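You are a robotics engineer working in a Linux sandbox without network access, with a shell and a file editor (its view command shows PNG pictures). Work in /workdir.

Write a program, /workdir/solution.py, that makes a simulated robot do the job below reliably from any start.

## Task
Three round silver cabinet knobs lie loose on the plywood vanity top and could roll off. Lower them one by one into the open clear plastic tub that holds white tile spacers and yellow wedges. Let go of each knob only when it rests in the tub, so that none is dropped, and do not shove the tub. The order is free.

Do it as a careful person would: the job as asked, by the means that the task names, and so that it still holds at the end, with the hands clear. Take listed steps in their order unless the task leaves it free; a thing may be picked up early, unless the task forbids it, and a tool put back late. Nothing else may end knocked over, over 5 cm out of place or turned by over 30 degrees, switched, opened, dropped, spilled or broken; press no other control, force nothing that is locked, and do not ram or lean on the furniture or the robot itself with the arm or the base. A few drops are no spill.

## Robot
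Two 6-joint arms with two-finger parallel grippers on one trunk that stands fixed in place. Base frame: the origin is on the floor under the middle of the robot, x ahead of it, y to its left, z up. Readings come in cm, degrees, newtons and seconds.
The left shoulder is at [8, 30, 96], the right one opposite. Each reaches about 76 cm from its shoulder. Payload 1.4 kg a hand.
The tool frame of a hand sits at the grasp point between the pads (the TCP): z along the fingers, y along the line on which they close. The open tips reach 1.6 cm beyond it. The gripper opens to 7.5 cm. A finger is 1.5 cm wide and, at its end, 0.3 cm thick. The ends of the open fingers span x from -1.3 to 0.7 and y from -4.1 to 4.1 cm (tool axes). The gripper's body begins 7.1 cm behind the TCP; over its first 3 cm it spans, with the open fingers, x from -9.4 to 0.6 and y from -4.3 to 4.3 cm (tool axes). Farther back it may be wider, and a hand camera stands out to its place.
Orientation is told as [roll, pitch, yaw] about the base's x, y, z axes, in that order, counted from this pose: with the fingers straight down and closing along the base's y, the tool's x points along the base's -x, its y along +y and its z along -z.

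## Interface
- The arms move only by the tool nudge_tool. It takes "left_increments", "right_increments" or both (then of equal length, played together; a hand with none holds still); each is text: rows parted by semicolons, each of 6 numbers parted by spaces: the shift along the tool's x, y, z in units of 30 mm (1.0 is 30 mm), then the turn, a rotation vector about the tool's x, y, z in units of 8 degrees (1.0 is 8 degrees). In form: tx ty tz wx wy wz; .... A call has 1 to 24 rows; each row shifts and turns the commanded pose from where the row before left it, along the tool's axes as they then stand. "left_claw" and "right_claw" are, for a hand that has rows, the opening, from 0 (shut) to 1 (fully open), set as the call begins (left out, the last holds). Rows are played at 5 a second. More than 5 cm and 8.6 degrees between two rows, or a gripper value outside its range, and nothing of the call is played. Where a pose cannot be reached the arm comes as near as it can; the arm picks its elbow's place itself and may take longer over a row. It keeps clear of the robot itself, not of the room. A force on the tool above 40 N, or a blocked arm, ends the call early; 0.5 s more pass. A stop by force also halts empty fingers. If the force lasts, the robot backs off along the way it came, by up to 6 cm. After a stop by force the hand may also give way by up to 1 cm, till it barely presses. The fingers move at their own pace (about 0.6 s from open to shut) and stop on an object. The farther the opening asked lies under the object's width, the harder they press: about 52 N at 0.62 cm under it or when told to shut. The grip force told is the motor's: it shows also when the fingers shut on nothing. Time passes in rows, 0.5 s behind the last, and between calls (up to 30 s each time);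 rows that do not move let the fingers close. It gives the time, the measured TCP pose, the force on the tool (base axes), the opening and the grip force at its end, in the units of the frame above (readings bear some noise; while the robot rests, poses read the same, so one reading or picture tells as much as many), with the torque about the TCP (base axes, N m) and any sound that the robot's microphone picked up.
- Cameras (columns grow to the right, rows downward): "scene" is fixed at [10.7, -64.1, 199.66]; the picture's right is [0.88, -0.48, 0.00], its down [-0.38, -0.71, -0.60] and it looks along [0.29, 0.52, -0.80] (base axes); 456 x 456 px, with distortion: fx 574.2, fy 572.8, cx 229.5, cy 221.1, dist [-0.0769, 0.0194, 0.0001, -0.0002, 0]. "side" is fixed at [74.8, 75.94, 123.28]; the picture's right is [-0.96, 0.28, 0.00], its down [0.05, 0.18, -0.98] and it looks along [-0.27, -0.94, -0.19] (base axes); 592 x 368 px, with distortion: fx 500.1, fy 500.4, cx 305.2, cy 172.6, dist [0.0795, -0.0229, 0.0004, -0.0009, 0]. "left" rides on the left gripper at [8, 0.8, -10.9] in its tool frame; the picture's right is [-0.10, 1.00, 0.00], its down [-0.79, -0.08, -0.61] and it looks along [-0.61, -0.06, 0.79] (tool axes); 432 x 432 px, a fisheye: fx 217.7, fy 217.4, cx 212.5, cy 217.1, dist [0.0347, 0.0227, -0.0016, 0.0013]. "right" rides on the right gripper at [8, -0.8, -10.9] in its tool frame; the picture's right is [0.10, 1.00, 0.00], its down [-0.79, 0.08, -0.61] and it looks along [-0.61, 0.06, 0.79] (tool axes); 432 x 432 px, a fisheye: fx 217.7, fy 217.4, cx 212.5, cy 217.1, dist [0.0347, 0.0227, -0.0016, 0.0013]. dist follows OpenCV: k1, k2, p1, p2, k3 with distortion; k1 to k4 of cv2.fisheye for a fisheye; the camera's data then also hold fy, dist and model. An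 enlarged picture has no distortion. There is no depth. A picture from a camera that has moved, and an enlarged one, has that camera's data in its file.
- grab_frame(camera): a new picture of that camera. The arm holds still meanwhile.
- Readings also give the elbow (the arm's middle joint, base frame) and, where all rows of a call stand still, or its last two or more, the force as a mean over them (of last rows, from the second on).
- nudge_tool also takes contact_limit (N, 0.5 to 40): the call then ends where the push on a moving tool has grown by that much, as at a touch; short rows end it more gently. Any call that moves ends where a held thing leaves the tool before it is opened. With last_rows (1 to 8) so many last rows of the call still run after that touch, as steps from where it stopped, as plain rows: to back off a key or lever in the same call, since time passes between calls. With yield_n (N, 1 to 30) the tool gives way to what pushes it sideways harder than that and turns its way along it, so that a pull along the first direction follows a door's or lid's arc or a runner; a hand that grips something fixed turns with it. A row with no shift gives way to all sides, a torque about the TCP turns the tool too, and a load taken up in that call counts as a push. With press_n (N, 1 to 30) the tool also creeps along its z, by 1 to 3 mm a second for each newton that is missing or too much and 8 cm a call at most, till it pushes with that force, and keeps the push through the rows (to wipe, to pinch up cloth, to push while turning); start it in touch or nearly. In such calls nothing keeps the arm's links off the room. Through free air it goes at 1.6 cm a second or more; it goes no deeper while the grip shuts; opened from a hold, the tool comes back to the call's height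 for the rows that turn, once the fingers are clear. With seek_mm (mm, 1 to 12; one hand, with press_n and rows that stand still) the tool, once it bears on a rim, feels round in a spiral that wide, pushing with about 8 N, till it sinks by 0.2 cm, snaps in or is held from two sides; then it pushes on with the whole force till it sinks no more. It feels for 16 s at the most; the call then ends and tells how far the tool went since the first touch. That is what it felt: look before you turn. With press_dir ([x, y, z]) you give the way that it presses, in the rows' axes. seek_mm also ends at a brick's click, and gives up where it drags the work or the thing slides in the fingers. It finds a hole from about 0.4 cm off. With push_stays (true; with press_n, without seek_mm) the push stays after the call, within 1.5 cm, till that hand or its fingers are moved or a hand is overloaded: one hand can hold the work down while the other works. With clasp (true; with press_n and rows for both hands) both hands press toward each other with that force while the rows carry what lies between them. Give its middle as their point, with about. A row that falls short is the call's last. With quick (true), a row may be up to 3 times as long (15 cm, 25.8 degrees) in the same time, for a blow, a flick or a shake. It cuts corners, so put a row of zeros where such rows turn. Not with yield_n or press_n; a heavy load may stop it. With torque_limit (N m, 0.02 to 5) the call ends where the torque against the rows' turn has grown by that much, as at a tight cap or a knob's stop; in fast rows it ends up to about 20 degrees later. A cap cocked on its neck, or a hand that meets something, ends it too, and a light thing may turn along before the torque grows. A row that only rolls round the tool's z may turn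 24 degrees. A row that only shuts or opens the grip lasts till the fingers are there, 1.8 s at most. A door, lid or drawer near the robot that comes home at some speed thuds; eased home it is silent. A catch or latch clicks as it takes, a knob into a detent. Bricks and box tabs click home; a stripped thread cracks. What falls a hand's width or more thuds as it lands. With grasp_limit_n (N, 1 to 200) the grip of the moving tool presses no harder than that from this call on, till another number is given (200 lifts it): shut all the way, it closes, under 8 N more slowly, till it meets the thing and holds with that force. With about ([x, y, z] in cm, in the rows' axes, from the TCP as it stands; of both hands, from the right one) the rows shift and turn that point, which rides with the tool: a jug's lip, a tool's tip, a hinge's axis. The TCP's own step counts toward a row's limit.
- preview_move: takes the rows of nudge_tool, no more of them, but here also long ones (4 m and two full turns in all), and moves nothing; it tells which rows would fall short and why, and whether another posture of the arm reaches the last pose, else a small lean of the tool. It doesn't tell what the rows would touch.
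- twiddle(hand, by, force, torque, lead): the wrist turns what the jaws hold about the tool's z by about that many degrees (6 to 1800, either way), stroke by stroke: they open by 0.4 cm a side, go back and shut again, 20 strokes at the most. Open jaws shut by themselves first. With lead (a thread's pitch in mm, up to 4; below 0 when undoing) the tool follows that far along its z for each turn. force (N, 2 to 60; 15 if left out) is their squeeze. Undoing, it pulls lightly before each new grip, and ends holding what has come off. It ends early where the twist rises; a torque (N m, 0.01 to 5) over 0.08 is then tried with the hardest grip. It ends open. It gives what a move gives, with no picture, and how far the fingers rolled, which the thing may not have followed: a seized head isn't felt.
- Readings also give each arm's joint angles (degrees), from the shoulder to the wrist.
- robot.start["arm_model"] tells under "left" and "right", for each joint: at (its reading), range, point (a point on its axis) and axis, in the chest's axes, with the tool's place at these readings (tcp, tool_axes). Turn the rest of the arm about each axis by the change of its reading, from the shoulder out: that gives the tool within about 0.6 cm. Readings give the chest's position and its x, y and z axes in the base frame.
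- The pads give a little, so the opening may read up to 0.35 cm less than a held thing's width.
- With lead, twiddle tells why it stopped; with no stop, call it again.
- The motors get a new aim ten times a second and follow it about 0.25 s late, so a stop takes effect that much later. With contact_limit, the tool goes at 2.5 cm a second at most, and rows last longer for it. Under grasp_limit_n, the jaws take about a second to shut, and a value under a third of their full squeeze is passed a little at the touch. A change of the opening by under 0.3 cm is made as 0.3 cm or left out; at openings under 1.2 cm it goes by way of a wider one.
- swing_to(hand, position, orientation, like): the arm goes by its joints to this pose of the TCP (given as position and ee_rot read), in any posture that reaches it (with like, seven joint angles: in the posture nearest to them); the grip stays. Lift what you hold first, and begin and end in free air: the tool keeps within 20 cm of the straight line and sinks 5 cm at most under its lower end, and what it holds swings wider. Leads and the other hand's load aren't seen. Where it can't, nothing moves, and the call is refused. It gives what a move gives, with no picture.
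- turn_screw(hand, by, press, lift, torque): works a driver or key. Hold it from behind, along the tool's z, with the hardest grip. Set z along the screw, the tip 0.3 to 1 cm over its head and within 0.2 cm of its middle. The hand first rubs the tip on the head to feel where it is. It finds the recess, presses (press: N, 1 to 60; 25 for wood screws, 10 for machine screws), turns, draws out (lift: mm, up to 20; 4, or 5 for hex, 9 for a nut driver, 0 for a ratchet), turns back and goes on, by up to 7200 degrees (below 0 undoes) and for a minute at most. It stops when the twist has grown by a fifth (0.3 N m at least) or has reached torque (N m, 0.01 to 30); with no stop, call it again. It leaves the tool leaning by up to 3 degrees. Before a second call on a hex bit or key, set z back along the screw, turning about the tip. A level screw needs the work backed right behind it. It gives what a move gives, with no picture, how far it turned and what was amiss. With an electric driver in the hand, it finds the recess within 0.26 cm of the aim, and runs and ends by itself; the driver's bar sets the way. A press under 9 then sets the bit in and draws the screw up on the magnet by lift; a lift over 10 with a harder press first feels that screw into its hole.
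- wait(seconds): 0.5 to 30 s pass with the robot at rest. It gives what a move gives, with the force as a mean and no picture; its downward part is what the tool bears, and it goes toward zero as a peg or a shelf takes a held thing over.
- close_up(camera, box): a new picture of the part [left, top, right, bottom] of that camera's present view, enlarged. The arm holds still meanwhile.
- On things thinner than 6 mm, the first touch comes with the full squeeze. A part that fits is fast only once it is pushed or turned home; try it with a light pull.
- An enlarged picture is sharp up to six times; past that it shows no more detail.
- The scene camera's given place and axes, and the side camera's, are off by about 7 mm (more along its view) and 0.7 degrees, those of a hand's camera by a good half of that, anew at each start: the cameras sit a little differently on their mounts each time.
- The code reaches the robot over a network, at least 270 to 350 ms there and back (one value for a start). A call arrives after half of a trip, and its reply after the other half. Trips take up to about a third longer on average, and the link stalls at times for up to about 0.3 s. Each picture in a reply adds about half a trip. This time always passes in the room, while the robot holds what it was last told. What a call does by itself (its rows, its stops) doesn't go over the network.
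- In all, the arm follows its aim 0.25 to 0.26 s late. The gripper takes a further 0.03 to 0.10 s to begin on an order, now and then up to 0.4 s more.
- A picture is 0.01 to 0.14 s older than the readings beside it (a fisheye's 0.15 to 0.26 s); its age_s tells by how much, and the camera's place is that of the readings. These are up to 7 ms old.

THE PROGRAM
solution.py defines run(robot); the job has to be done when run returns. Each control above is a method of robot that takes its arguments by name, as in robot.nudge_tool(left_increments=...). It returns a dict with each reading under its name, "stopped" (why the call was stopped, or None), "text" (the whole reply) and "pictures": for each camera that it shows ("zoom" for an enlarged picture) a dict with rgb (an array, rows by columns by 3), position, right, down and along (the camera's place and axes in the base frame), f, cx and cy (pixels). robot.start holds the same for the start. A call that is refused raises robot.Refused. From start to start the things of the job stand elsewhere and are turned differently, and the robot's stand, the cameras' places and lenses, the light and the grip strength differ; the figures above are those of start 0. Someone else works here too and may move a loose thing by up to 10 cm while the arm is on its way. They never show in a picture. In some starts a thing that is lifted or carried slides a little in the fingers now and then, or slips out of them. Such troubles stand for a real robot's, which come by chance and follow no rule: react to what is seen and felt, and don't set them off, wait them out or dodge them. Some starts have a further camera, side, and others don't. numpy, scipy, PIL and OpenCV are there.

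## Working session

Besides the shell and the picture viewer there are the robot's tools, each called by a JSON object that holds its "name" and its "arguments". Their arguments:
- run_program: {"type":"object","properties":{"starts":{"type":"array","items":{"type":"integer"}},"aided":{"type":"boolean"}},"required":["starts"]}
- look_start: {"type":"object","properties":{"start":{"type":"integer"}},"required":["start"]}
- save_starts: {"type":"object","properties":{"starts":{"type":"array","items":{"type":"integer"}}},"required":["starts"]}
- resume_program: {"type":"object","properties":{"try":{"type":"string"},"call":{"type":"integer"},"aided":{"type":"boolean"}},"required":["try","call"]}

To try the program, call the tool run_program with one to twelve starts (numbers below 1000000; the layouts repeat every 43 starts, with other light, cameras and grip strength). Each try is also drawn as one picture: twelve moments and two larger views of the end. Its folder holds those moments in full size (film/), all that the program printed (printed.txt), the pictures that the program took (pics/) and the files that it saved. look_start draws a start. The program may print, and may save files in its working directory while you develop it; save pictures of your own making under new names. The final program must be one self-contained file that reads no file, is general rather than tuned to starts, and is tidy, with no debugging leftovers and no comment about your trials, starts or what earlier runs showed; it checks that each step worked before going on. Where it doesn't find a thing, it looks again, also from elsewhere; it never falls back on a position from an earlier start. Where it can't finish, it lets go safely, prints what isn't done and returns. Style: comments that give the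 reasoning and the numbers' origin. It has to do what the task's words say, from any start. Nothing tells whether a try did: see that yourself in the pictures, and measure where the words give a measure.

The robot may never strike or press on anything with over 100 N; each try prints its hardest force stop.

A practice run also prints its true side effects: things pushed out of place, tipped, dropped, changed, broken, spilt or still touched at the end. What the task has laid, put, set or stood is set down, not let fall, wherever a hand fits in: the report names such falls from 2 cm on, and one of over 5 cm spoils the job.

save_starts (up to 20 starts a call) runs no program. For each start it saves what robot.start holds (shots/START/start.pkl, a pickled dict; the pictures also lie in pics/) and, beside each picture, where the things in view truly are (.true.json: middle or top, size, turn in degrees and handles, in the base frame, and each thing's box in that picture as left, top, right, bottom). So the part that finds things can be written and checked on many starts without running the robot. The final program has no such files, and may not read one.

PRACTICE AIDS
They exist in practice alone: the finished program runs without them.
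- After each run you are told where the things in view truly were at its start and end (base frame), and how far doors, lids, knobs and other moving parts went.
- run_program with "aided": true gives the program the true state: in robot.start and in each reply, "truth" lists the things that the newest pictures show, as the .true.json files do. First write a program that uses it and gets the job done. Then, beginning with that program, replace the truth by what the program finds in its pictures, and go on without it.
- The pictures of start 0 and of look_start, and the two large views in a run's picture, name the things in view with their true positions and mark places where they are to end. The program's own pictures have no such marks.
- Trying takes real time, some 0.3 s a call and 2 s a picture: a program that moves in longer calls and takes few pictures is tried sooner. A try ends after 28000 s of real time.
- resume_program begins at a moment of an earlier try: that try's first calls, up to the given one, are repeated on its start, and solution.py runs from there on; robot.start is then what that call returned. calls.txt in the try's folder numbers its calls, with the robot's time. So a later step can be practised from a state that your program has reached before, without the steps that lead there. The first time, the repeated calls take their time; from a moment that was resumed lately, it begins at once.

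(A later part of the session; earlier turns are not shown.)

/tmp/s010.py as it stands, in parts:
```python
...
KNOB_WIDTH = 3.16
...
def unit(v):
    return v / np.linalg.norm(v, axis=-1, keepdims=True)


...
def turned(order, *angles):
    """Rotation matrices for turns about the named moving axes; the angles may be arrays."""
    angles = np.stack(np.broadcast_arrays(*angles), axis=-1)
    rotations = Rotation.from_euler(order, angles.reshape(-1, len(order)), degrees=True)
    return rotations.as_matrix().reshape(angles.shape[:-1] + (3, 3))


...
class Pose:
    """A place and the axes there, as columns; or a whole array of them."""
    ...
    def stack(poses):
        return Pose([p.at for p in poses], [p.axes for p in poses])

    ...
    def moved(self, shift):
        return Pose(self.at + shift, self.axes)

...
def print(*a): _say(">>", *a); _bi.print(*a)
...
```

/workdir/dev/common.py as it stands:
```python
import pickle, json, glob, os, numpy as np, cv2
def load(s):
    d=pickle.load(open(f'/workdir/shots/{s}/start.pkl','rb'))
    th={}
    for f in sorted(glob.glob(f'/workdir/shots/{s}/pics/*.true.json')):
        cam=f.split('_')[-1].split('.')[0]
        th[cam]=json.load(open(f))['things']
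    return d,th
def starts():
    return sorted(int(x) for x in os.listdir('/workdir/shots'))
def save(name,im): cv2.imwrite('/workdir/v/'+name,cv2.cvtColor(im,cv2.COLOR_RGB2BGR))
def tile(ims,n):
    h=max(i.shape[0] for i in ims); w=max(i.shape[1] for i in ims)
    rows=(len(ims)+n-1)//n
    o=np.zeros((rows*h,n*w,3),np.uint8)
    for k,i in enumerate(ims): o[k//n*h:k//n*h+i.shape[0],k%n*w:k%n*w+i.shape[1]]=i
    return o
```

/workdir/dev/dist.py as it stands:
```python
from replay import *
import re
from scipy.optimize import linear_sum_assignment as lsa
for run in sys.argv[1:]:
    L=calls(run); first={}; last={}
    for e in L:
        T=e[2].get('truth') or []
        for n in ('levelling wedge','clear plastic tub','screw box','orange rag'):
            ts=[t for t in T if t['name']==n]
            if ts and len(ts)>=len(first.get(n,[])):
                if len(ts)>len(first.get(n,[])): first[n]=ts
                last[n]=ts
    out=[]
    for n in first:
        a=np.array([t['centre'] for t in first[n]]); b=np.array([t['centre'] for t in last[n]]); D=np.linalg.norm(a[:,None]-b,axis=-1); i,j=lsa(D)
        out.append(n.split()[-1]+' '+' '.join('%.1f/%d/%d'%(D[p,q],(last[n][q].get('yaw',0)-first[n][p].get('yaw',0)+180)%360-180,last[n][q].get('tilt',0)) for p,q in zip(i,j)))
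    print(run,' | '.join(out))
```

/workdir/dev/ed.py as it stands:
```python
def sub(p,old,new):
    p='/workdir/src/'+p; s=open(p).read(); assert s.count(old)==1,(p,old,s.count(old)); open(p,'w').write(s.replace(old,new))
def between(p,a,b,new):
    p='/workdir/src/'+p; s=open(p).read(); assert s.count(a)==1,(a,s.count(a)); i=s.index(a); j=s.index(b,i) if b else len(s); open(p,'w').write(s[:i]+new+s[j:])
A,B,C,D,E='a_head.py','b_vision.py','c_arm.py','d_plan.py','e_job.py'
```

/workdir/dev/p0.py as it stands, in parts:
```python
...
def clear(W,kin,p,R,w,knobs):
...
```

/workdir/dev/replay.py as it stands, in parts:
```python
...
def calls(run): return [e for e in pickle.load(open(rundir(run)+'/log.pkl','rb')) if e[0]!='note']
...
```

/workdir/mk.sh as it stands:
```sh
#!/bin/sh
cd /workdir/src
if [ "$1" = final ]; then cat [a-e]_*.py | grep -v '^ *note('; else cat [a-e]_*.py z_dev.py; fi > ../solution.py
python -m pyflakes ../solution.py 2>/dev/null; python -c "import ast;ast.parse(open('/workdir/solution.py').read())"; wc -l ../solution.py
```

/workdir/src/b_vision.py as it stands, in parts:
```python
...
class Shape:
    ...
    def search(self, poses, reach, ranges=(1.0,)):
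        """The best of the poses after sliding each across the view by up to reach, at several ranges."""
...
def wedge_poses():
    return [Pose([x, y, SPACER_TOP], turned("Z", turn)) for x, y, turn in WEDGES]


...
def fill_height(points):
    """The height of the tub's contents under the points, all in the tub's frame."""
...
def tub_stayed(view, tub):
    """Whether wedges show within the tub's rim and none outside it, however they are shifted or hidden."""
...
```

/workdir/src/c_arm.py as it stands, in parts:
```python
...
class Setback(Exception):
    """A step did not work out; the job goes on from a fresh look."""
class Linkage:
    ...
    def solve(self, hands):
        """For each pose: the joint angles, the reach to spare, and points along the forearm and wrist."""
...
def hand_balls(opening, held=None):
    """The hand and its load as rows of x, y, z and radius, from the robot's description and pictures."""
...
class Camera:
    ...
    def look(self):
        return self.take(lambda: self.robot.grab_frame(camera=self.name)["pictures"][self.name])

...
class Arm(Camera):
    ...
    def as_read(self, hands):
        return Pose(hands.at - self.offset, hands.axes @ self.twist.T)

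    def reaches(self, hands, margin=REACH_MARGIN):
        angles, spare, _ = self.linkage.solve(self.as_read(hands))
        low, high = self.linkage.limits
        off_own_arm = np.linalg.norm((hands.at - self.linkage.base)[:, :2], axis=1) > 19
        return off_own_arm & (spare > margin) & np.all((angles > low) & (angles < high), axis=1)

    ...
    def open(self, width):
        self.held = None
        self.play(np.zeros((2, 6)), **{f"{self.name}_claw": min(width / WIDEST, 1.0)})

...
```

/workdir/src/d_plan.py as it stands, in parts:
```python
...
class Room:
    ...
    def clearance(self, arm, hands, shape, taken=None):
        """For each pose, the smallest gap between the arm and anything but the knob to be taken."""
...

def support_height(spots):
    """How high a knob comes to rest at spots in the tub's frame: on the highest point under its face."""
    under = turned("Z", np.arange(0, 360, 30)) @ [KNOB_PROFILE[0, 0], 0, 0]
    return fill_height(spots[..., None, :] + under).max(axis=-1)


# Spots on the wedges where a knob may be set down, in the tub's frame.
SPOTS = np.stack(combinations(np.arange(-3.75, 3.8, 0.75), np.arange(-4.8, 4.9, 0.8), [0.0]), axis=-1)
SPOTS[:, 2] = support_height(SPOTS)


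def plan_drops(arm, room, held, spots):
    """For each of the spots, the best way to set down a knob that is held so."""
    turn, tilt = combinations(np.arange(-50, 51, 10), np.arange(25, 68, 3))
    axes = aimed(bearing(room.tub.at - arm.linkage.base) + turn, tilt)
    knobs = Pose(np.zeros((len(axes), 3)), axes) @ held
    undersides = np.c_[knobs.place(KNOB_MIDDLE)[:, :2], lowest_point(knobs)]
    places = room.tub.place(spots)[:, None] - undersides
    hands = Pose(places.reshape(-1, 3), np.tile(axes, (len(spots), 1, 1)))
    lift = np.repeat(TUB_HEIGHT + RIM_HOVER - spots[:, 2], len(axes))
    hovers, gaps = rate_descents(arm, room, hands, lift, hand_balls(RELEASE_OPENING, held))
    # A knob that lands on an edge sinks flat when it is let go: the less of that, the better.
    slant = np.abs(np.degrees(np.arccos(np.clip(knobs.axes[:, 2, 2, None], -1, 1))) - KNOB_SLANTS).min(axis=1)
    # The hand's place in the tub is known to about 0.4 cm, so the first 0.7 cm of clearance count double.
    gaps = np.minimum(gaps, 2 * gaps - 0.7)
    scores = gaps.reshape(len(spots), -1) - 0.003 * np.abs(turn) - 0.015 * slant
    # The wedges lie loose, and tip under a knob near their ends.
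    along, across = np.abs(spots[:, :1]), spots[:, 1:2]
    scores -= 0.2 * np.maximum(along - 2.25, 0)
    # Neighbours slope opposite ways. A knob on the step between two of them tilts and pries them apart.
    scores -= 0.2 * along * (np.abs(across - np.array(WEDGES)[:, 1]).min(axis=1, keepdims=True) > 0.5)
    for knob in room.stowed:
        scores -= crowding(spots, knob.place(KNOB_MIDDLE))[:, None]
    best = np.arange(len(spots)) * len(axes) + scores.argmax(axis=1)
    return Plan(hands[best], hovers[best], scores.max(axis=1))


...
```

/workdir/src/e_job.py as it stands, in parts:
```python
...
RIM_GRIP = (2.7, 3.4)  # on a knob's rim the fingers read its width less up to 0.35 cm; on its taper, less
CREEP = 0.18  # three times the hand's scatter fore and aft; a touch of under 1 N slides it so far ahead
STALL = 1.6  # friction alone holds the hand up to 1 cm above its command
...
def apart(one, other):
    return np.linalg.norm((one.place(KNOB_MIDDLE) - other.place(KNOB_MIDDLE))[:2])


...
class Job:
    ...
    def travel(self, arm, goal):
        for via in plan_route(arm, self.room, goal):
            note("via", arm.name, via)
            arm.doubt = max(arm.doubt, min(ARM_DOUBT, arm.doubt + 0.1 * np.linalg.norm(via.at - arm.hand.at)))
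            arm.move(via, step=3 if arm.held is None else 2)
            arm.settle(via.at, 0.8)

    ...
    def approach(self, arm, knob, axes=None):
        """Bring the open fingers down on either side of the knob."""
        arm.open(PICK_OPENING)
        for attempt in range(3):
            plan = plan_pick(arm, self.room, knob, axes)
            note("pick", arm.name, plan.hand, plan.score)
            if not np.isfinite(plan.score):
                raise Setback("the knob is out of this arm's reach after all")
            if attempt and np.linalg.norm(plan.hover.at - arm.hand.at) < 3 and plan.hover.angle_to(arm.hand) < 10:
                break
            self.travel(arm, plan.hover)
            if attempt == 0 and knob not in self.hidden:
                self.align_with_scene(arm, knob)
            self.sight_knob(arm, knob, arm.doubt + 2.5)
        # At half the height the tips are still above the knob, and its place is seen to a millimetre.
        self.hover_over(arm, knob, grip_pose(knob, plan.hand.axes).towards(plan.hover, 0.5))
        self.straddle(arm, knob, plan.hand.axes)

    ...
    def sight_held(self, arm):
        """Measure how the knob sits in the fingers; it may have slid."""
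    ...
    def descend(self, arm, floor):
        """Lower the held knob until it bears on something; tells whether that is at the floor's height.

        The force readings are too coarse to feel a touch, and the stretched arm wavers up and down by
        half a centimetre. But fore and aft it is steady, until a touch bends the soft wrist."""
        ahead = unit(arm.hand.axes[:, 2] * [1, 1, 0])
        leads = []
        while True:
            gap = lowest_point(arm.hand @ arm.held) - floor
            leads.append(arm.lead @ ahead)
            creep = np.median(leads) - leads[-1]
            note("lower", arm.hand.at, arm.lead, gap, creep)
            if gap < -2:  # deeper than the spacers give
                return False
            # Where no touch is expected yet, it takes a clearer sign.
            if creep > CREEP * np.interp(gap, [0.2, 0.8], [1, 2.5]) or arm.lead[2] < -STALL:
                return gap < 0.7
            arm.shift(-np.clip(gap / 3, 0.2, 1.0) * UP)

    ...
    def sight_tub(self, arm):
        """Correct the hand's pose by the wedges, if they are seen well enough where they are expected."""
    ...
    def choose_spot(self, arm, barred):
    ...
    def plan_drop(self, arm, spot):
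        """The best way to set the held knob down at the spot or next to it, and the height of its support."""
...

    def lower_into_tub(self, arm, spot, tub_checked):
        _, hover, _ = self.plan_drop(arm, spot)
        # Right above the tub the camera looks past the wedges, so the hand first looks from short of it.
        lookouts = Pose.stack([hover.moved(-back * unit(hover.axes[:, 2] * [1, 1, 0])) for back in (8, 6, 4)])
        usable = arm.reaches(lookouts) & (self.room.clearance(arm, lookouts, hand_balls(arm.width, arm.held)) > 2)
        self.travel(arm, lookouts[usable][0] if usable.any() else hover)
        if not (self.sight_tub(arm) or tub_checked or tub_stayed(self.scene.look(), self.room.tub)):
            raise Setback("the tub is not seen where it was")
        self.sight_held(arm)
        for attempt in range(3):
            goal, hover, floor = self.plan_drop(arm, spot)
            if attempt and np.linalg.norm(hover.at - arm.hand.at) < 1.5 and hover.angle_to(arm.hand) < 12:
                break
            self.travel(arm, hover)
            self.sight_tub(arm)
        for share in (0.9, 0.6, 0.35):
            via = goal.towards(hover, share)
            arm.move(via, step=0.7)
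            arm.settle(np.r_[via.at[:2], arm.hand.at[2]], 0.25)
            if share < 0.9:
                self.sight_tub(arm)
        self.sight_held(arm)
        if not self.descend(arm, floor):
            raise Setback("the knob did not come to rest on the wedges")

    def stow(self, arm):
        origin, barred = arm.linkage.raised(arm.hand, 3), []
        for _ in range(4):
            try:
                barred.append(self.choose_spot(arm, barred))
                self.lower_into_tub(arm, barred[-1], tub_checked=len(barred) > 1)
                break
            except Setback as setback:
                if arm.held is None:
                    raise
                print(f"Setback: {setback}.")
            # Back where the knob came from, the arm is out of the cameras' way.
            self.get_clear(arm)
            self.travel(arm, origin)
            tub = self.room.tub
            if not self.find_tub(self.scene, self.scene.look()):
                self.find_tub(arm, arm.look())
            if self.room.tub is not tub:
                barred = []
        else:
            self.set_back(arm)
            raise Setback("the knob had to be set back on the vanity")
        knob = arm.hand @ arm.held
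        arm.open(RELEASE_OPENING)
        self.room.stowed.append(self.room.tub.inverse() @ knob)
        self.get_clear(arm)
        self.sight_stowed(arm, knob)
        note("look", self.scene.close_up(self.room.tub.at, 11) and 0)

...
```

```bash
cd /workdir/dev; cat > td2.py <<'E'
import sys,re,glob,numpy as np
for run in sys.argv[1:]:
    d=sorted(glob.glob('/workdir/runs/*'+run))[-1]; h=None; cur=[]
    def flush():
        if cur:
            a=np.array([np.cos(np.radians(h)),np.sin(np.radians(h)),0]); L=[]; s=''
            for lead,gap in cur:
                L.append(lead@a); c=np.median(L)-L[-1]; hit=c>0.18*np.interp(gap,[0.2,0.8],[1,2.5])
                s+=' %.1f:%.2f%s'%(gap,c,'*' if hit else '')
                if hit: s+=' lz %.2f (free %.2f)'%(lead[2],np.median([l[2] for l,g in cur[:len(L)-2]] or [0])); break
            print(run,s)
        cur.clear()
    for l in open(d+'/notes.txt'):
        w=l.split()
        if w and w[0]=='drop': flush(); h=float(re.search(r'h(-?\d+)',l).group(1))
        if w and w[0] in('lower','stalled'):
            g=re.findall(r'\[(.*?)\]',l); cur.append((np.array(g[1].split(),float),float(l.split(']')[2].split()[0])))
    flush()
E
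python td2.py 018_start0 018_start3 018_start5 018_start16
```

```text
018_start0  2.5:0.00 1.8:0.00 1.6:0.07 1.0:0.03 0.3:0.00 0.3:0.04 0.1:0.11 0.1:0.27* lz -0.59 (free -0.06)
018_start0  2.9:0.00 1.1:0.04 0.8:0.00 0.7:0.07 0.7:-0.01 -0.2:-0.03 -0.1:0.00 -0.1:0.03 -0.3:0.09 -0.4:0.24* lz -0.45 (free 0.24)
018_start0  4.1:0.00 3.5:0.04 2.3:0.00 1.8:-0.06 1.4:-0.01 1.1:0.00 0.4:-0.01 -0.2:-0.06 -0.2:0.00 -0.5:0.06 -0.7:0.02 -0.8:0.01 -0.9:0.11 -0.9:0.20* lz -1.11 (free -0.29)
018_start3  2.9:0.00 2.1:-0.01 1.2:-0.01 0.9:0.01 0.3:-0.09 0.4:0.04 -0.0:-0.00 -0.0:0.06 -0.1:0.13 -0.1:0.30* lz -1.22 (free -0.32)
018_start3  2.6:0.00 2.3:-0.02 1.0:0.00 0.9:-0.02 0.7:-0.00 0.3:0.05 0.0:-0.04 -0.2:0.05 -0.2:0.24* lz -0.54 (free -0.16)
018_start3  3.2:0.00 2.2:0.05 1.3:0.00 0.5:-0.06 0.3:0.00 0.2:-0.04 0.0:0.22* lz -0.28 (free -0.21)
018_start5  3.0:0.00 2.4:0.04 1.5:0.00 0.9:0.00 0.5:0.04 0.1:0.08 0.1:0.22* lz -0.60 (free -0.54)
018_start5  2.2:0.00 1.2:-0.00 0.8:-0.04 0.3:-0.01 0.1:0.07 0.3:0.06 0.2:0.06 -0.4:0.02 -0.0:0.25* lz -0.55 (free 0.50)
018_start5  2.9:0.00 2.1:0.07 1.2:0.00 0.8:0.09 0.6:0.01 0.2:0.05 0.2:0.11 -0.0:0.02 -0.1:0.05 -0.1:0.37* lz -1.22 (free -0.35)
018_start16  3.5:0.00 2.4:0.03 1.7:-0.03 0.6:-0.08 0.5:-0.06 0.1:-0.03 -0.1:0.00 -0.2:0.05 -0.3:0.36* lz -0.86 (free -0.39)
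018_start16  4.6:0.00 2.9:-0.05 2.3:0.00 1.6:0.03 0.9:-0.01 0.9:0.02 0.5:-0.06 0.1:-0.04 -0.1:0.03 -0.2:0.01 -0.3:0.03 -0.4:0.19* lz -1.16 (free -0.49)
018_start16  4.1:0.00 2.7:0.01 1.7:-0.05 1.5:-0.00 1.0:0.06 0.9:0.17 0.8:0.27 0.8:0.27 0.8:0.28 0.6:0.46* lz -1.90 (free -0.82)
```

```bash
cd /workdir/dev; python - <<'E'
from ed import *
sub(E,'CREEP = 0.18  # three times','CREEP = 0.16  # three times')
sub(E,'np.interp(gap, [0.2, 0.8], [1, 2.5])','np.interp(gap, [0.2, 0.6], [1, 1.6])')
between(D,'def support_height(spots):','# Spots on the wedges','''def support_height(spots):
    """How high a knob first touches at spots in the tub's frame: on the highest point under its head."""
    under = turned("Z", np.arange(0, 360, 30)) @ [KNOB_WIDTH / 2, 0, 0]
    return fill_height(spots[..., None, :] + under).max(axis=-1)


def unsteadiness(spots):
    """How much a knob would upset the loose wedges, as a cost in cm of clearance.

    Neighbours slope opposite ways, so the steps between them grow towards the ends. A knob on such a
    step tilts and pries them apart. On a thick end it may roll the wedge over, unless that is one of
    the outer two, which lie right on the stacks of spacers. On a thin end the neighbours catch it."""
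    wedges = Pose.stack(wedge_poses())
    nearest = wedges[np.abs(spots[:, 1:2] - wedges.at[:, 1]).argmin(axis=1)]
    along, across, _ = np.einsum("ni,nij->jn", spots - nearest.at, nearest.axes)
    inner = np.abs(nearest.at[:, 1]) < 4
    return np.where(np.abs(across) > 0.5, 0.2 * np.abs(along), 0.3 * inner * np.maximum(along, 0))


''')
between(D,'    scores = gaps.reshape(len(spots), -1) - 0.003','    for knob in room.stowed:\n        scores -= crowding','''    # The last 1.5 cm of the arm's reach are the least steady.
    gaps -= 0.2 * np.clip(1.5 - arm.linkage.solve(arm.as_read(hands))[1], 0, 1)
    scores = gaps.reshape(len(spots), -1) - 0.003 * np.abs(turn) - 0.015 * slant - unsteadiness(spots)[:, None]
''')
between(E,'    def lower_into_tub(self','        for attempt in range(3):\n            goal, hover, floor','''    def look_into_tub(self, arm, spot):
        """Right above the tub the camera looks past the wedges, so the hand first looks from short of it."""
        _, hover, _ = self.plan_drop(arm, spot)
        lookouts = Pose.stack([hover.moved(-back * unit(hover.axes[:, 2] * [1, 1, 0])) for back in (8, 6, 4)])
        usable = arm.reaches(lookouts) & (self.room.clearance(arm, lookouts, hand_balls(arm.width, arm.held)) > 2)
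        self.travel(arm, lookouts[usable][0] if usable.any() else hover)
        self.sight_held(arm)
        return self.sight_tub(arm)

    def lower_into_tub(self, arm, spot):
''')
sub(E,'''                barred.append(self.choose_spot(arm, barred))
                self.lower_into_tub(arm, barred[-1], tub_checked=len(barred) > 1)
''','''                barred.append(self.choose_spot(arm, barred))
                if self.look_into_tub(arm, barred[-1]):
                    barred[-1] = self.choose_spot(arm, barred[:-1])  # the hand's error is known better now
                elif len(barred) == 1 and not tub_stayed(self.scene.look(), self.room.tub):
                    raise Setback("the tub is not seen where it was")
                self.lower_into_tub(arm, barred[-1])
''')
E
time python t8.py 0 1 2 3 4 5 6 7 8 9 10 11 12 13 14 15 16 17 18 19 | cut -c1-150 | awk '/^start/{printf "\n%s ", $0; next} /push/{printf " PUSH"; next} /left over/{printf " %s", $0; next} {sub(/.*\| spot/,""); printf " |%s", $0}' | sed 's/  */ /g; s/clear/c/g; s/wall/w/g'
```

```text
start 0 [66.5 4.9] | [-1.5 3.2] h-3 t58 0.25 c 0.88 w 0.88 3 2 | [ 0. -0.] h-3 t52 0.36 c 0.87 w 0.87 2 2 | [3. 2.4] h-23 t58 0.57 c 0.86 w 0.89 2 2 left over 0 5 s
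start 1 [61.5 0.7] | [ 0. -0.8] h2 t46 0.50 c 0.78 w 0.78 2 2 | [-0.75 3.2 ] h2 t55 0.65 c 1.06 w 1.06 3 2 | [3. 2.4] h-18 t55 0.63 c 0.89 w 0.89 3 2 left over 0 8 s
start 2 [61.2 5.4] | [-0.75 -0.8 ] h-74 t52 0.84 c 1.40 w 1.40 2 2 | [ 3. -2.4] h-4 t52 1.34 c 1.54 w 1.54 2 2 | [3. 2.4] h26 t55 0.86 c 1.30 w 1.57 3 2 left over 0 10 s
start 3 [59.2 7.9] | [ 2.25 -2.4 ] h-13 t49 1.26 c 1.43 w 1.43 2 2 | [0.75 1.6 ] h-33 t31 1.16 c 1.55 w 1.55 3 2 | [-1.5 -1.6] h-43 t40 0.85 c 1.21 w 1.78 3 2 left over 0 11 s
start 4 [54.1 -3.4] | [2.25 2.4 ] h-45 t46 1.89 c 2.01 w 2.01 3 2 | [ 2.25 -2.4 ] h-75 t46 1.60 c 1.81 w 2.02 3 2 | [-1.5 -0. ] h39 t28 1.21 c 1.46 w 1.46 2 3 left over 0 15 s
start 5 [61. 1.3] | [-3. 3.2] h-38 t52 0.68 c 1.42 w 1.42 3 2 | [-2.25 -2.4 ] h-8 t49 0.68 c 1.66 w 1.66 3 2 | [0. 0.8] h-18 t43 1.05 c 1.17 w 1.17 2 2 left over 0 8 s
start 6 [66.4 -0.1] PUSH | [-2.25 3.2 ] h26 t64 -0.25 c 0.61 w 0.61 3 2 | [2.25 3.2 ] h6 t64 -0.16 c 0.73 w 0.73 3 2 | [ 0. -0.] h16 t55 0.09 c 0.54 w 0.54 2 2 left over 0 11 s
start 7 [65.4 9.4] | [-2.25 3.2 ] h-19 t52 0.82 c 1.40 w 1.40 2 2 | [-2.25 -3.2 ] h21 t55 0.38 c 1.20 w 1.20 2 2 | [ 0. -0.] h1 t46 0.51 c 0.71 w 0.71 2 2 left over 0 7 s
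start 8 [59.7 6.2] | [2.25 0.8 ] h44 t52 1.21 c 2.02 w 2.02 2 3 | [ 0.75 -3.2 ] h-44 t43 1.15 c 1.47 w 1.56 2 2 | [-2.25 -0. ] h-54 t40 1.07 c 1.16 w 1.16 3 2 left over 0 10 s
start 9 [63. -2.4] | [ 3.75 -2.4 ] h-10 t64 0.34 c 0.85 w 0.85 3 2 | [3.75 2.4 ] h0 t61 0.49 c 0.83 w 0.83 2 2 | [ 0.75 -0. ] h6 t49 0.41 c 0.86 w 0.86 3 2 left over 0 10 s
start 10 [55.8 1.8] | [2.25 2.4 ] h-30 t49 1.38 c 1.47 w 1.47 2 2 | [-2.25 1.6 ] h10 t49 0.99 c 1.58 w 1.58 2 2 | [ 0. -1.6] h-20 t28 1.10 c 1.60 w 1.60 2 2 left over 0 15 s
start 11 [56.5 0.7] | [-0.75 3.2 ] h-0 t43 1.36 c 1.60 w 1.60 4 2 | [-2.25 -0. ] h21 t40 0.92 c 1.20 w 1.20 3 2 | [ 2.25 -0.8 ] h-80 t49 0.74 c 1.42 w 1.43 2 2 left over 0 14 s
start 12 [60.3 1.4] | [-1.5 -2.4] h10 t52 0.96 c 1.69 w 1.69 3 2 | [ 2.25 -0.8 ] h40 t46 0.77 c 1.45 w 1.45 2 3 | [-1.5 1.6] h-68 t49 0.55 c 1.11 w 1.49 3 2 left over 0 10 s
start 13 [64. -1.2] | [ 2.25 -0.8 ] h-48 t55 0.46 c 1.18 w 1.18 2 2 PUSH | [0.75 3.2 ] h36 t55 0.43 c 1.07 w 1.08 2 2 | [-1.5 -0. ] h36 t49 0.70 c 0.83 w 0.97 3 2 left over 0 8 s
start 14 [ 62.8 -15.2] PUSH | [ 0. -0.] h-5 t37 1.66 c 1.78 w 1.78 2 3 | [3. 2.4] h5 t43 1.16 c 1.32 w 1.55 2 3 | [ 3. -2.4] h-25 t49 1.24 c 1.49 w 1.57 3 4 left over 0 10 s
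start 15 [59.7 -0.3] | [ 0. -0.8] h1 t43 0.76 c 1.07 w 1.07 2 2 | [2.25 2.4 ] h-19 t49 1.11 c 1.25 w 1.25 2 2 | [-2.25 2.4 ] h19 t49 0.73 c 1.46 w 1.51 3 2 left over 0 9 s
start 16 [66. -7.1] PUSH | [3.75 2.4 ] h-9 t64 0.29 c 0.84 w 0.84 2 2 | [ 3.75 -2.4 ] h-19 t64 0.37 c 0.85 w 0.85 2 2 | [ 0.75 -0. ] h1 t49 -0.10 c 0.60 w 0.60 3 3 left over 0 9 s
start 17 [59.9 -7. ] | [-3. -0.] h-44 t58 1.29 c 1.59 w 1.59 2 2 | [ 0.75 -3.2 ] h53 t46 0.93 c 1.19 w 1.19 2 4 | [0.75 0.8 ] h33 t40 0.86 c 1.03 w 1.03 2 4 left over 0 11 s
start 18 [58.9 2.8] | [ 1.5 -2.4] h32 t49 1.63 c 1.76 w 1.76 2 2 | [-3. -0.8] h-57 t49 0.76 c 1.57 w 1.57 2 2 | [0. 1.6] h-67 t40 0.85 c 1.18 w 1.34 3 2 left over 0 11 s
start 19 [64.3 1.2] | [-2.25 3.2 ] h8 t64 -0.14 c 0.73 w 0.73 2 2 | [2.25 2.4 ] h-16 t58 0.82 c 1.12 w 1.12 3 2 | [-0.75 -0. ] h-6 t49 0.33 c 0.79 w 0.79 2 2 left over 0 6 s
real	3m15.749s
user	2m55.781s
sys	0m17.198s
```

```bash
cd /workdir; ./mk.sh
```

```text
1556 ../solution.py
```

{"name": "run_program", "arguments": {"starts": [0,16,7,14], "aided": true}}

```text
start 0: the program ran to its end; ended at 249 s after 178 calls; force stops 0; side effects: none; picture: runs/020_start0/film.png
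truly, at the start (base frame, cm): cabinet knob middle [54.1, 18.9, 90.8], turned 76.0 degrees; clear plastic tub middle [66.5, 4.9, 93.5], turned -94.0 degrees; cabinet knob middle [46.7, -11.1, 90.8], turned -66.0 degrees; cabinet knob middle [52.0, -1.1, 90.8], turned 30.0 degrees; construction screw middle [50.9, -19.5, 90.4], turned -88.0 degrees; construction screw middle [50.9, -19.5, 91.2], turned 92.0 degrees; construction screw middle [50.9, -19.5, 92.0], turned -88.0 degrees; construction screw middle [52.0, -20.1, 90.4], turned 92.0 degrees; construction screw middle [50.9, -19.5, 92.8], turned 91.0 degrees; construction screw middle [52.0, -20.1, 91.2], turned -88.0 degrees; construction screw middle [52.0, -20.1, 92.0], turned 92.0 degrees; construction screw middle [50.9, -19.5, 93.6], turned -88.0 degrees; construction screw middle [52.0, -20.1, 92.8], turned -88.0 degrees; construction screw middle [52.0, -20.1, 93.6], turned 91.0 degrees; construction screw middle [53.0, -19.4, 90.4], turned -89.0 degrees; construction screw middle [53.0, -19.4, 91.2], turned 92.0 degrees
truly, at the end (base frame, cm): cabinet knob middle [71.8, 6.1, 93.4], turned 82.0 degrees; clear plastic tub middle [66.5, 4.9, 93.5], turned -94.0 degrees; cabinet knob middle [67.0, 5.7, 93.0], turned -20.0 degrees; cabinet knob middle [69.8, 1.5, 92.4], turned 38.0 degrees
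truly, parts that move: screw box lid turns from 0 (shut) to 168 (open) degrees: -0 at the start, -0 to -0 on the way, -0 at the end
3 of 3 knobs were set down in the tub.

start 16: the program ran to its end; ended at 316 s after 238 calls; force stops 0; side effects: none; picture: runs/020_start16/film.png
truly, at the start (base frame, cm): cabinet knob middle [51.5, 21.1, 90.8], turned -64.0 degrees; clear plastic tub middle [66.0, -7.1, 93.5], turned -15.0 degrees; cabinet knob middle [49.4, -13.9, 90.8], turned 79.0 degrees; cabinet knob middle [53.7, -5.7, 90.8], turned 66.0 degrees; construction screw middle [50.9, -24.5, 90.4], turned -88.0 degrees; construction screw middle [50.9, -24.5, 91.2], turned 92.0 degrees; construction screw middle [50.9, -24.5, 92.0], turned -88.0 degrees; construction screw middle [50.9, -24.5, 92.8], turned 91.0 degrees; construction screw middle [50.9, -24.5, 93.6], turned -88.0 degrees; construction screw middle [52.0, -25.1, 90.4], turned 92.0 degrees; construction screw middle [52.0, -25.1, 91.2], turned -88.0 degrees; construction screw middle [52.0, -25.1, 92.0], turned 92.0 degrees; construction screw middle [52.0, -25.1, 92.8], turned -88.0 degrees; construction screw middle [52.0, -25.1, 93.6], turned 91.0 degrees; construction screw middle [53.0, -24.4, 91.2], turned 92.0 degrees; construction screw middle [53.0, -24.4, 92.0], turned -88.0 degrees
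truly, at the end (base frame, cm): cabinet knob middle [70.8, -6.4, 94.0], turned -109.0 degrees; clear plastic tub middle [66.0, -7.1, 93.5], turned -15.0 degrees; cabinet knob middle [69.5, -12.2, 92.9], turned 105.0 degrees; cabinet knob middle [67.7, -8.3, 91.6], turned 151.0 degrees; construction screw middle [50.9, -24.5, 93.6], turned -88.0 degrees; construction screw middle [50.9, -24.5, 92.8], turned 91.0 degrees; construction screw middle [50.9, -24.5, 92.0], turned -88.0 degrees; construction screw middle [50.9, -24.5, 91.2], turned 92.0 degrees; construction screw middle [50.9, -24.5, 90.4], turned -88.0 degrees; construction screw middle [52.0, -25.1, 93.6], turned 91.0 degrees; construction screw middle [52.0, -25.1, 92.8], turned -88.0 degrees; construction screw middle [52.0, -25.1, 92.0], turned 92.0 degrees; bit holder middle [53.6, -26.5, 94.7], turned -88.0 degrees; construction screw middle [52.0, -25.1, 91.2], turned -88.0 degrees; construction screw middle [52.0, -25.1, 90.4], turned 92.0 degrees; construction screw middle [53.0, -24.4, 93.6], turned -89.0 degrees
truly, parts that move: left chest top drawer slides from 0 (shut) to 412 (open) mm: 0 at the start, 0 to 0 on the way, 0 at the end; screw box lid turns from 0 (shut) to 168 (open) degrees: -0 at the start, -0 to -0 on the way, -0 at the end
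3 of 3 knobs were set down in the tub.

start 7: the program ran to its end; ended at 253 s after 176 calls; force stops 0; side effects: none; picture: runs/020_start7/film.png
truly, at the start (base frame, cm): cabinet knob middle [53.6, 18.9, 90.8], turned 24.0 degrees; clear plastic tub middle [65.4, 9.4, 93.5], turned -175.0 degrees; cabinet knob middle [59.5, -4.7, 90.8], turned 55.0 degrees; cabinet knob middle [54.0, 2.8, 90.8], turned 103.0 degrees; construction screw middle [50.9, -14.5, 90.4], turned -88.0 degrees; construction screw middle [50.9, -14.5, 91.2], turned 92.0 degrees; construction screw middle [52.0, -15.1, 90.4], turned 92.0 degrees; construction screw middle [50.9, -14.5, 92.0], turned -88.0 degrees; construction screw middle [52.0, -15.1, 91.2], turned -88.0 degrees; construction screw middle [50.9, -14.5, 92.8], turned 91.0 degrees; construction screw middle [52.0, -15.1, 92.0], turned 92.0 degrees; construction screw middle [50.9, -14.5, 93.6], turned -88.0 degrees; construction screw middle [52.0, -15.1, 92.8], turned -88.0 degrees; construction screw middle [52.0, -15.1, 93.6], turned 91.0 degrees; bit holder middle [53.6, -16.5, 94.7], turned -88.0 degrees; construction screw middle [53.0, -14.4, 90.4], turned -89.0 degrees
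truly, at the end (base frame, cm): cabinet knob middle [67.4, 6.4, 93.7], turned 25.0 degrees; clear plastic tub middle [65.4, 9.4, 93.5], turned -176.0 degrees; cabinet knob middle [66.6, 11.3, 93.7], turned 80.0 degrees; cabinet knob middle [69.0, 9.7, 92.9], turned 90.0 degrees
truly, parts that move: screw box lid turns from 0 (shut) to 168 (open) degrees: -0 at the start, -0 to -0 on the way, -0 at the end
3 of 3 knobs were set down in the tub.

start 14: the program ran to its end; ended at 405 s after 269 calls; force stops 0; side effects: none; picture: runs/020_start14/film.png
truly, at the start (base frame, cm): cabinet knob middle [60.3, 14.8, 90.8], turned -42.0 degrees; clear plastic tub middle [62.8, -15.2, 93.5], turned -5.0 degrees; cabinet knob middle [48.2, 1.2, 90.8], turned 7.0 degrees; cabinet knob middle [47.1, 8.2, 90.8], turned 46.0 degrees; construction screw middle [45.9, -24.5, 90.4], turned -88.0 degrees; construction screw middle [45.9, -24.5, 91.2], turned 92.0 degrees; construction screw middle [45.9, -24.5, 92.0], turned -88.0 degrees; construction screw middle [45.9, -24.5, 92.8], turned 91.0 degrees; construction screw middle [47.0, -25.1, 90.4], turned 92.0 degrees; construction screw middle [45.9, -24.5, 93.6], turned -88.0 degrees; construction screw middle [47.0, -25.1, 91.2], turned -88.0 degrees; construction screw middle [47.0, -25.1, 92.0], turned 92.0 degrees; construction screw middle [47.0, -25.1, 92.8], turned -88.0 degrees; construction screw middle [47.0, -25.1, 93.6], turned 91.0 degrees; construction screw middle [48.0, -24.4, 90.4], turned -89.0 degrees; construction screw middle [48.0, -24.4, 91.2], turned 92.0 degrees
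truly, at the end (base frame, cm): cabinet knob middle [68.0, -12.4, 92.3], turned -34.0 degrees; clear plastic tub middle [62.8, -15.2, 93.5], turned -5.0 degrees; cabinet knob middle [63.6, -14.1, 93.5], turned -37.0 degrees; cabinet knob middle [65.5, -17.8, 93.2], turned -23.0 degrees; construction screw middle [45.9, -24.5, 93.6], turned -88.0 degrees; construction screw middle [45.9, -24.5, 92.8], turned 91.0 degrees; construction screw middle [45.9, -24.5, 92.0], turned -88.0 degrees; construction screw middle [45.9, -24.5, 91.2], turned 92.0 degrees; construction screw middle [47.0, -25.1, 93.6], turned 91.0 degrees; construction screw middle [47.0, -25.1, 92.8], turned -88.0 degrees; construction screw middle [45.9, -24.5, 90.4], turned -88.0 degrees; construction screw middle [47.0, -25.1, 92.0], turned 92.0 degrees; bit holder middle [48.6, -26.5, 94.7], turned -88.0 degrees; construction screw middle [47.0, -25.1, 91.2], turned -88.0 degrees; construction screw middle [47.0, -25.1, 90.4], turned 92.0 degrees; screw box middle [48.5, -24.7, 98.0], turned -88.0 degrees
truly, parts that move: left chest top drawer slides from 0 (shut) to 412 (open) mm: 0 at the start, 0 to 0 on the way, 0 at the end; screw box lid turns from 0 (shut) to 168 (open) degrees: -0 at the start, -0 to -0 on the way, -0 at the end
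Setback: the knob is not where it was.
Setback: the knob is not where it was.
Setback: the knob is not where it was.
3 of 3 knobs were set down in the tub.
```

```bash
cd /workdir/dev; cat > td3.py <<'E'
"""touchdowns of runs with the creep criterion"""
import sys,re,glob,numpy as np
for run in sys.argv[1:]:
  for d in sorted(glob.glob('/workdir/runs/'+run+('_*' if '_' not in run else ''))):
    print(d.split('/')[-1]); cur=[]; drop=''; 
    def flush(tail=''):
        if cur:
            print('  ',drop,'|',' '.join('%.1f:%.2f'%(g,c) for z,g,c in cur[-5:]),'lz %.1f/%.1f'%(cur[-1][0],np.median([c[0] for c in cur])),tail)
        cur.clear()
    for l in open(d+'/notes.txt'):
        w=l.split()
        if w and w[0]=='drop':
            flush(); m=re.search(r'\[(.*?)\].*?(h-?\d+ t\d+)',l); drop='%s %s sc %s'%(np.array(m.group(1).split(),float)[:2],m.group(2),w[-1])
        if w and w[0]=='lower':
            g=re.findall(r'\[(.*?)\]',l); cur.append((float(g[1].split()[2]),float(w[-2]),float(w[-1])))
        if w and w[0]=='stowed':
            g=[np.array(x.split(),float) for x in re.findall(r'<\[(.*?)\]',l)]; flush('settle %s q %s'%((g[1]-g[0]).round(1),w[-1]))
        if w and w[0]=='>>' and 'of 3' not in l: flush(); print('    ',l.strip())
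E
python td3.py 020; python dist.py 020_start0 020_start16 020_start7 020_start14
```

```text
020_start0
   [-1.5  3.2] h-4 t61 sc 0.29 | 0.1:0.06 0.0:0.09 -0.0:0.12 -0.0:0.13 -0.1:0.34 lz -1.4/-0.6 settle [-0.4 -0.2 -0.4] q 0.28
   [2.25 2.4 ] h-24 t55 sc 1.03 | -0.1:-0.04 -0.1:-0.02 -0.2:0.00 -0.4:0.11 -0.4:0.31 lz -0.8/-0.2 settle [ 0.5 -1.  -1.2] q 0.21
   [-0.75 -0.  ] h-4 t49 sc 0.83 | 0.2:0.08 0.3:0.05 0.2:0.09 -0.1:0.07 -0.1:0.20 lz -0.5/-0.1 settle [-0.   0.3 -0.3] q 0.17
020_start14
     >> Setback: the knob is not where it was.
   [ 2.25 -2.4 ] h-26 t46 sc 1.72 | 0.3:0.04 0.1:0.02 -0.1:0.02 -0.0:0.05 -0.1:0.36 lz -0.7/-0.4 settle [-0.   0.1 -0.5] q 0.59
   [0.  0.8] h-6 t37 sc 1.40 | 1.3:0.00 0.9:-0.00 0.5:-0.01 0.2:-0.00 0.2:0.43 lz -0.5/-0.4 settle [-0.1  0.1  0. ] q 0.59
     >> Setback: the knob is not where it was.
     >> Setback: the knob is not where it was.
   [3.75 2.4 ] h4 t43 sc 0.77 | -0.3:-0.06 -0.2:0.05 -0.4:0.02 -0.4:0.05 -0.4:0.49 lz -1.0/-0.3 settle [-0.2  1.7  0.8] q 0.18
020_start16
   [ 1.5 -0.8] h-8 t52 sc 0.61 | -0.2:-0.03 -0.2:0.01 -0.2:0.10 -0.3:0.11 -0.3:0.21 lz -1.1/-0.5 settle [ 0.  -1.1  1.4] q 0.21
   [ 3.75 -4.  ] h-28 t67 sc -1.64 | 0.7:0.01 0.6:0.11 0.6:0.14 0.6:0.15 0.6:0.28 lz -1.8/-0.8 settle [-0.6  0.3  1.4] q 0.15
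   [3.75 2.4 ] h2 t58 sc 0.33 | 0.2:0.08 -0.1:0.02 -0.1:0.02 -0.1:0.04 -0.1:0.30 lz -1.0/-0.5 settle [-0.1 -0.5 -0.1] q 0.54
020_start7
   [-3. -0.] h-8 t55 sc 1.33 | 0.1:0.00 -0.2:0.03 -0.2:0.05 -0.3:0.09 -0.3:0.32 lz -0.9/-0.5 settle [ 0.3 -0.5 -1.1] q 0.44
   [-1.5  3.2] h-8 t52 sc 0.15 | 0.3:0.03 -0.2:0.16 -0.2:0.09 -0.2:0.08 -0.3:0.22 lz 0.3/0.6 settle [-0.2  0.2 -0. ] q 0.55
   [-0.75 -1.6 ] h2 t49 sc 0.66 | 0.6:-0.02 0.2:0.00 0.2:0.05 0.2:0.05 0.1:0.19 lz -0.7/-0.4 settle [-0.2  0.1  0.1] q 0.43
020_start0 tub 0.0/0/0 | box 0.0/0/0 | wedge 0.6/-7/31 0.5/-10/23 0.0/0/0 0.2/-2/0 0.0/0/0
020_start16 tub 0.0/0/0 | wedge 1.4/5/0 0.1/2/2 0.5/3/0 1.0/4/0 0.1/1/0 | rag 0.0/0/0 | box 0.0/0/0
020_start7 tub 0.0/-1/0 | box 0.0/0/0 | wedge 0.2/1/0 0.4/-3/3 0.7/-3/7 0.1/0/0 0.1/-1/0
020_start14 tub 0.0/0/0 | box 0.0/0/0 | rag 0.0/0/0 | wedge 0.1/0/0 1.1/2/0 0.0/0/0 0.3/2/0 0.2/-4/0
```

View /workdir/runs/020_start16/film.png

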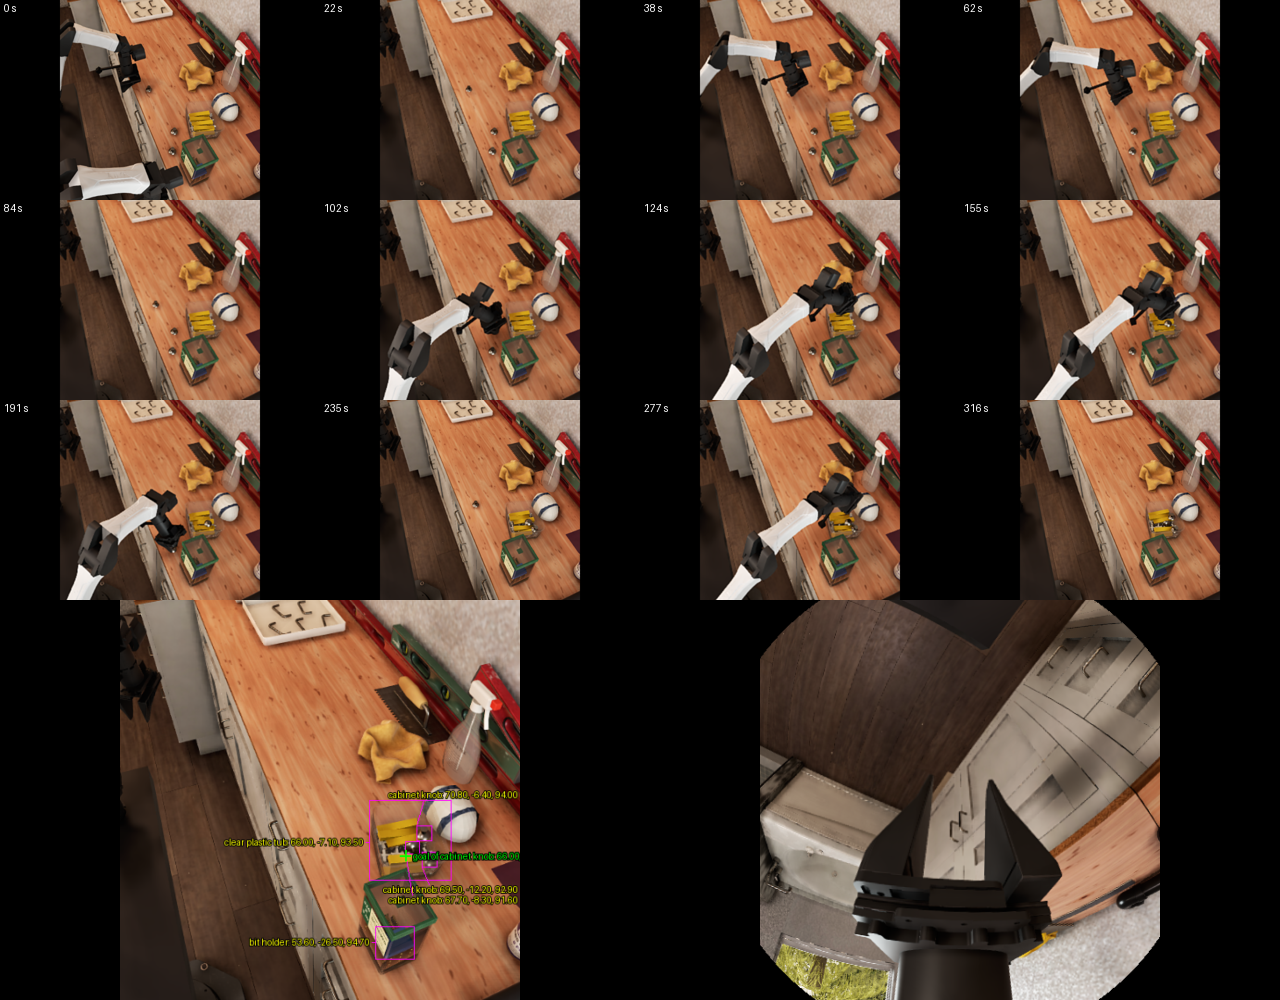

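```bash
cd /workdir/dev; cat > st.py <<'E'
"""st.py RUN...: for each release in the tub: true place before (tub frame), and after"""
from replay import *
import math
def rows(run):
    L=calls(run); T0=[t for e in L for t in (e[2].get('truth') or []) if 'tub' in t['name']]
    if not T0: return
    tub=T0[0]; a=math.radians(tub['yaw']); R=np.array([[math.cos(a),math.sin(a)],[-math.sin(a),math.cos(a)]])
    loc=lambda t:np.r_[R@(np.array(t['centre'][:2])-tub['centre'][:2]),t['centre'][2]-89.6]
    knobs=lambda i:[t for t in (L[i][2].get('truth') or []) if 'knob' in t['name']]
    for i,(n,kw,r) in enumerate(L):
        if n!='nudge_tool': continue
        side='left' if 'left_increments' in kw else 'right'; c=kw.get(side+'_claw')
        if c is None or not 0.45<c<0.53 or r[side+'_position'][2]<91.5: continue
        j=max(k for k in range(i) if knobs(k)); b=max(knobs(j),key=lambda t:t['centre'][2])
        k0=max(k for k in range(j+1) if L[k][0]=='nudge_tool')
        d=np.array(L[i-1][2][side+'_position'])-np.array(L[k0][2][side+'_position'])
        before=dict(centre=np.array(b['centre'])+d); p=loc(before)
        out=[]
        later=[k for k in range(i,len(L)) if knobs(k)]
        q=p; seen=[]
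        for k in later:
            c=[t for t in knobs(k) if t['centre'][2]<95.2]
            if not c: continue
            t=min(c,key=lambda t:np.linalg.norm(loc(t)-q))
            if np.linalg.norm(loc(t)-q)<3: q=loc(t); seen.append((q,t['tilt']))
        if seen: print(run[:3],run.split('start')[1].rjust(2),'at',p.round(1),'t%2d'%b['tilt'],'-> d',(seen[0][0]-p).round(1),'t%d'%seen[0][1],'end d',(seen[-1][0]-p).round(1),'t%d'%seen[-1][1])
for run in sys.argv[1:]:
    for d in sorted(glob.glob('/workdir/runs/'+run+('_*' if '_' not in run else ''))): rows(d.split('/')[-1])
E
python st.py 007 010 015 018 020
```

```text
Traceback (most recent call last):
  File "/workdir/dev/st.py", line 28, in <module>
    for d in sorted(glob.glob('/workdir/runs/'+run+('_*' if '_' not in run else ''))): rows(d.split('/')[-1])
                                                                                       ~~~~^^^^^^^^^^^^^^^^^^
  File "/workdir/dev/st.py", line 16, in rows
    d=np.array(L[i-1][2][side+'_position'])-np.array(L[k0][2][side+'_position'])
               ~~~~~~~~~^^^^^^^^^^^^^^^^^^
KeyError: 'left_position'
```

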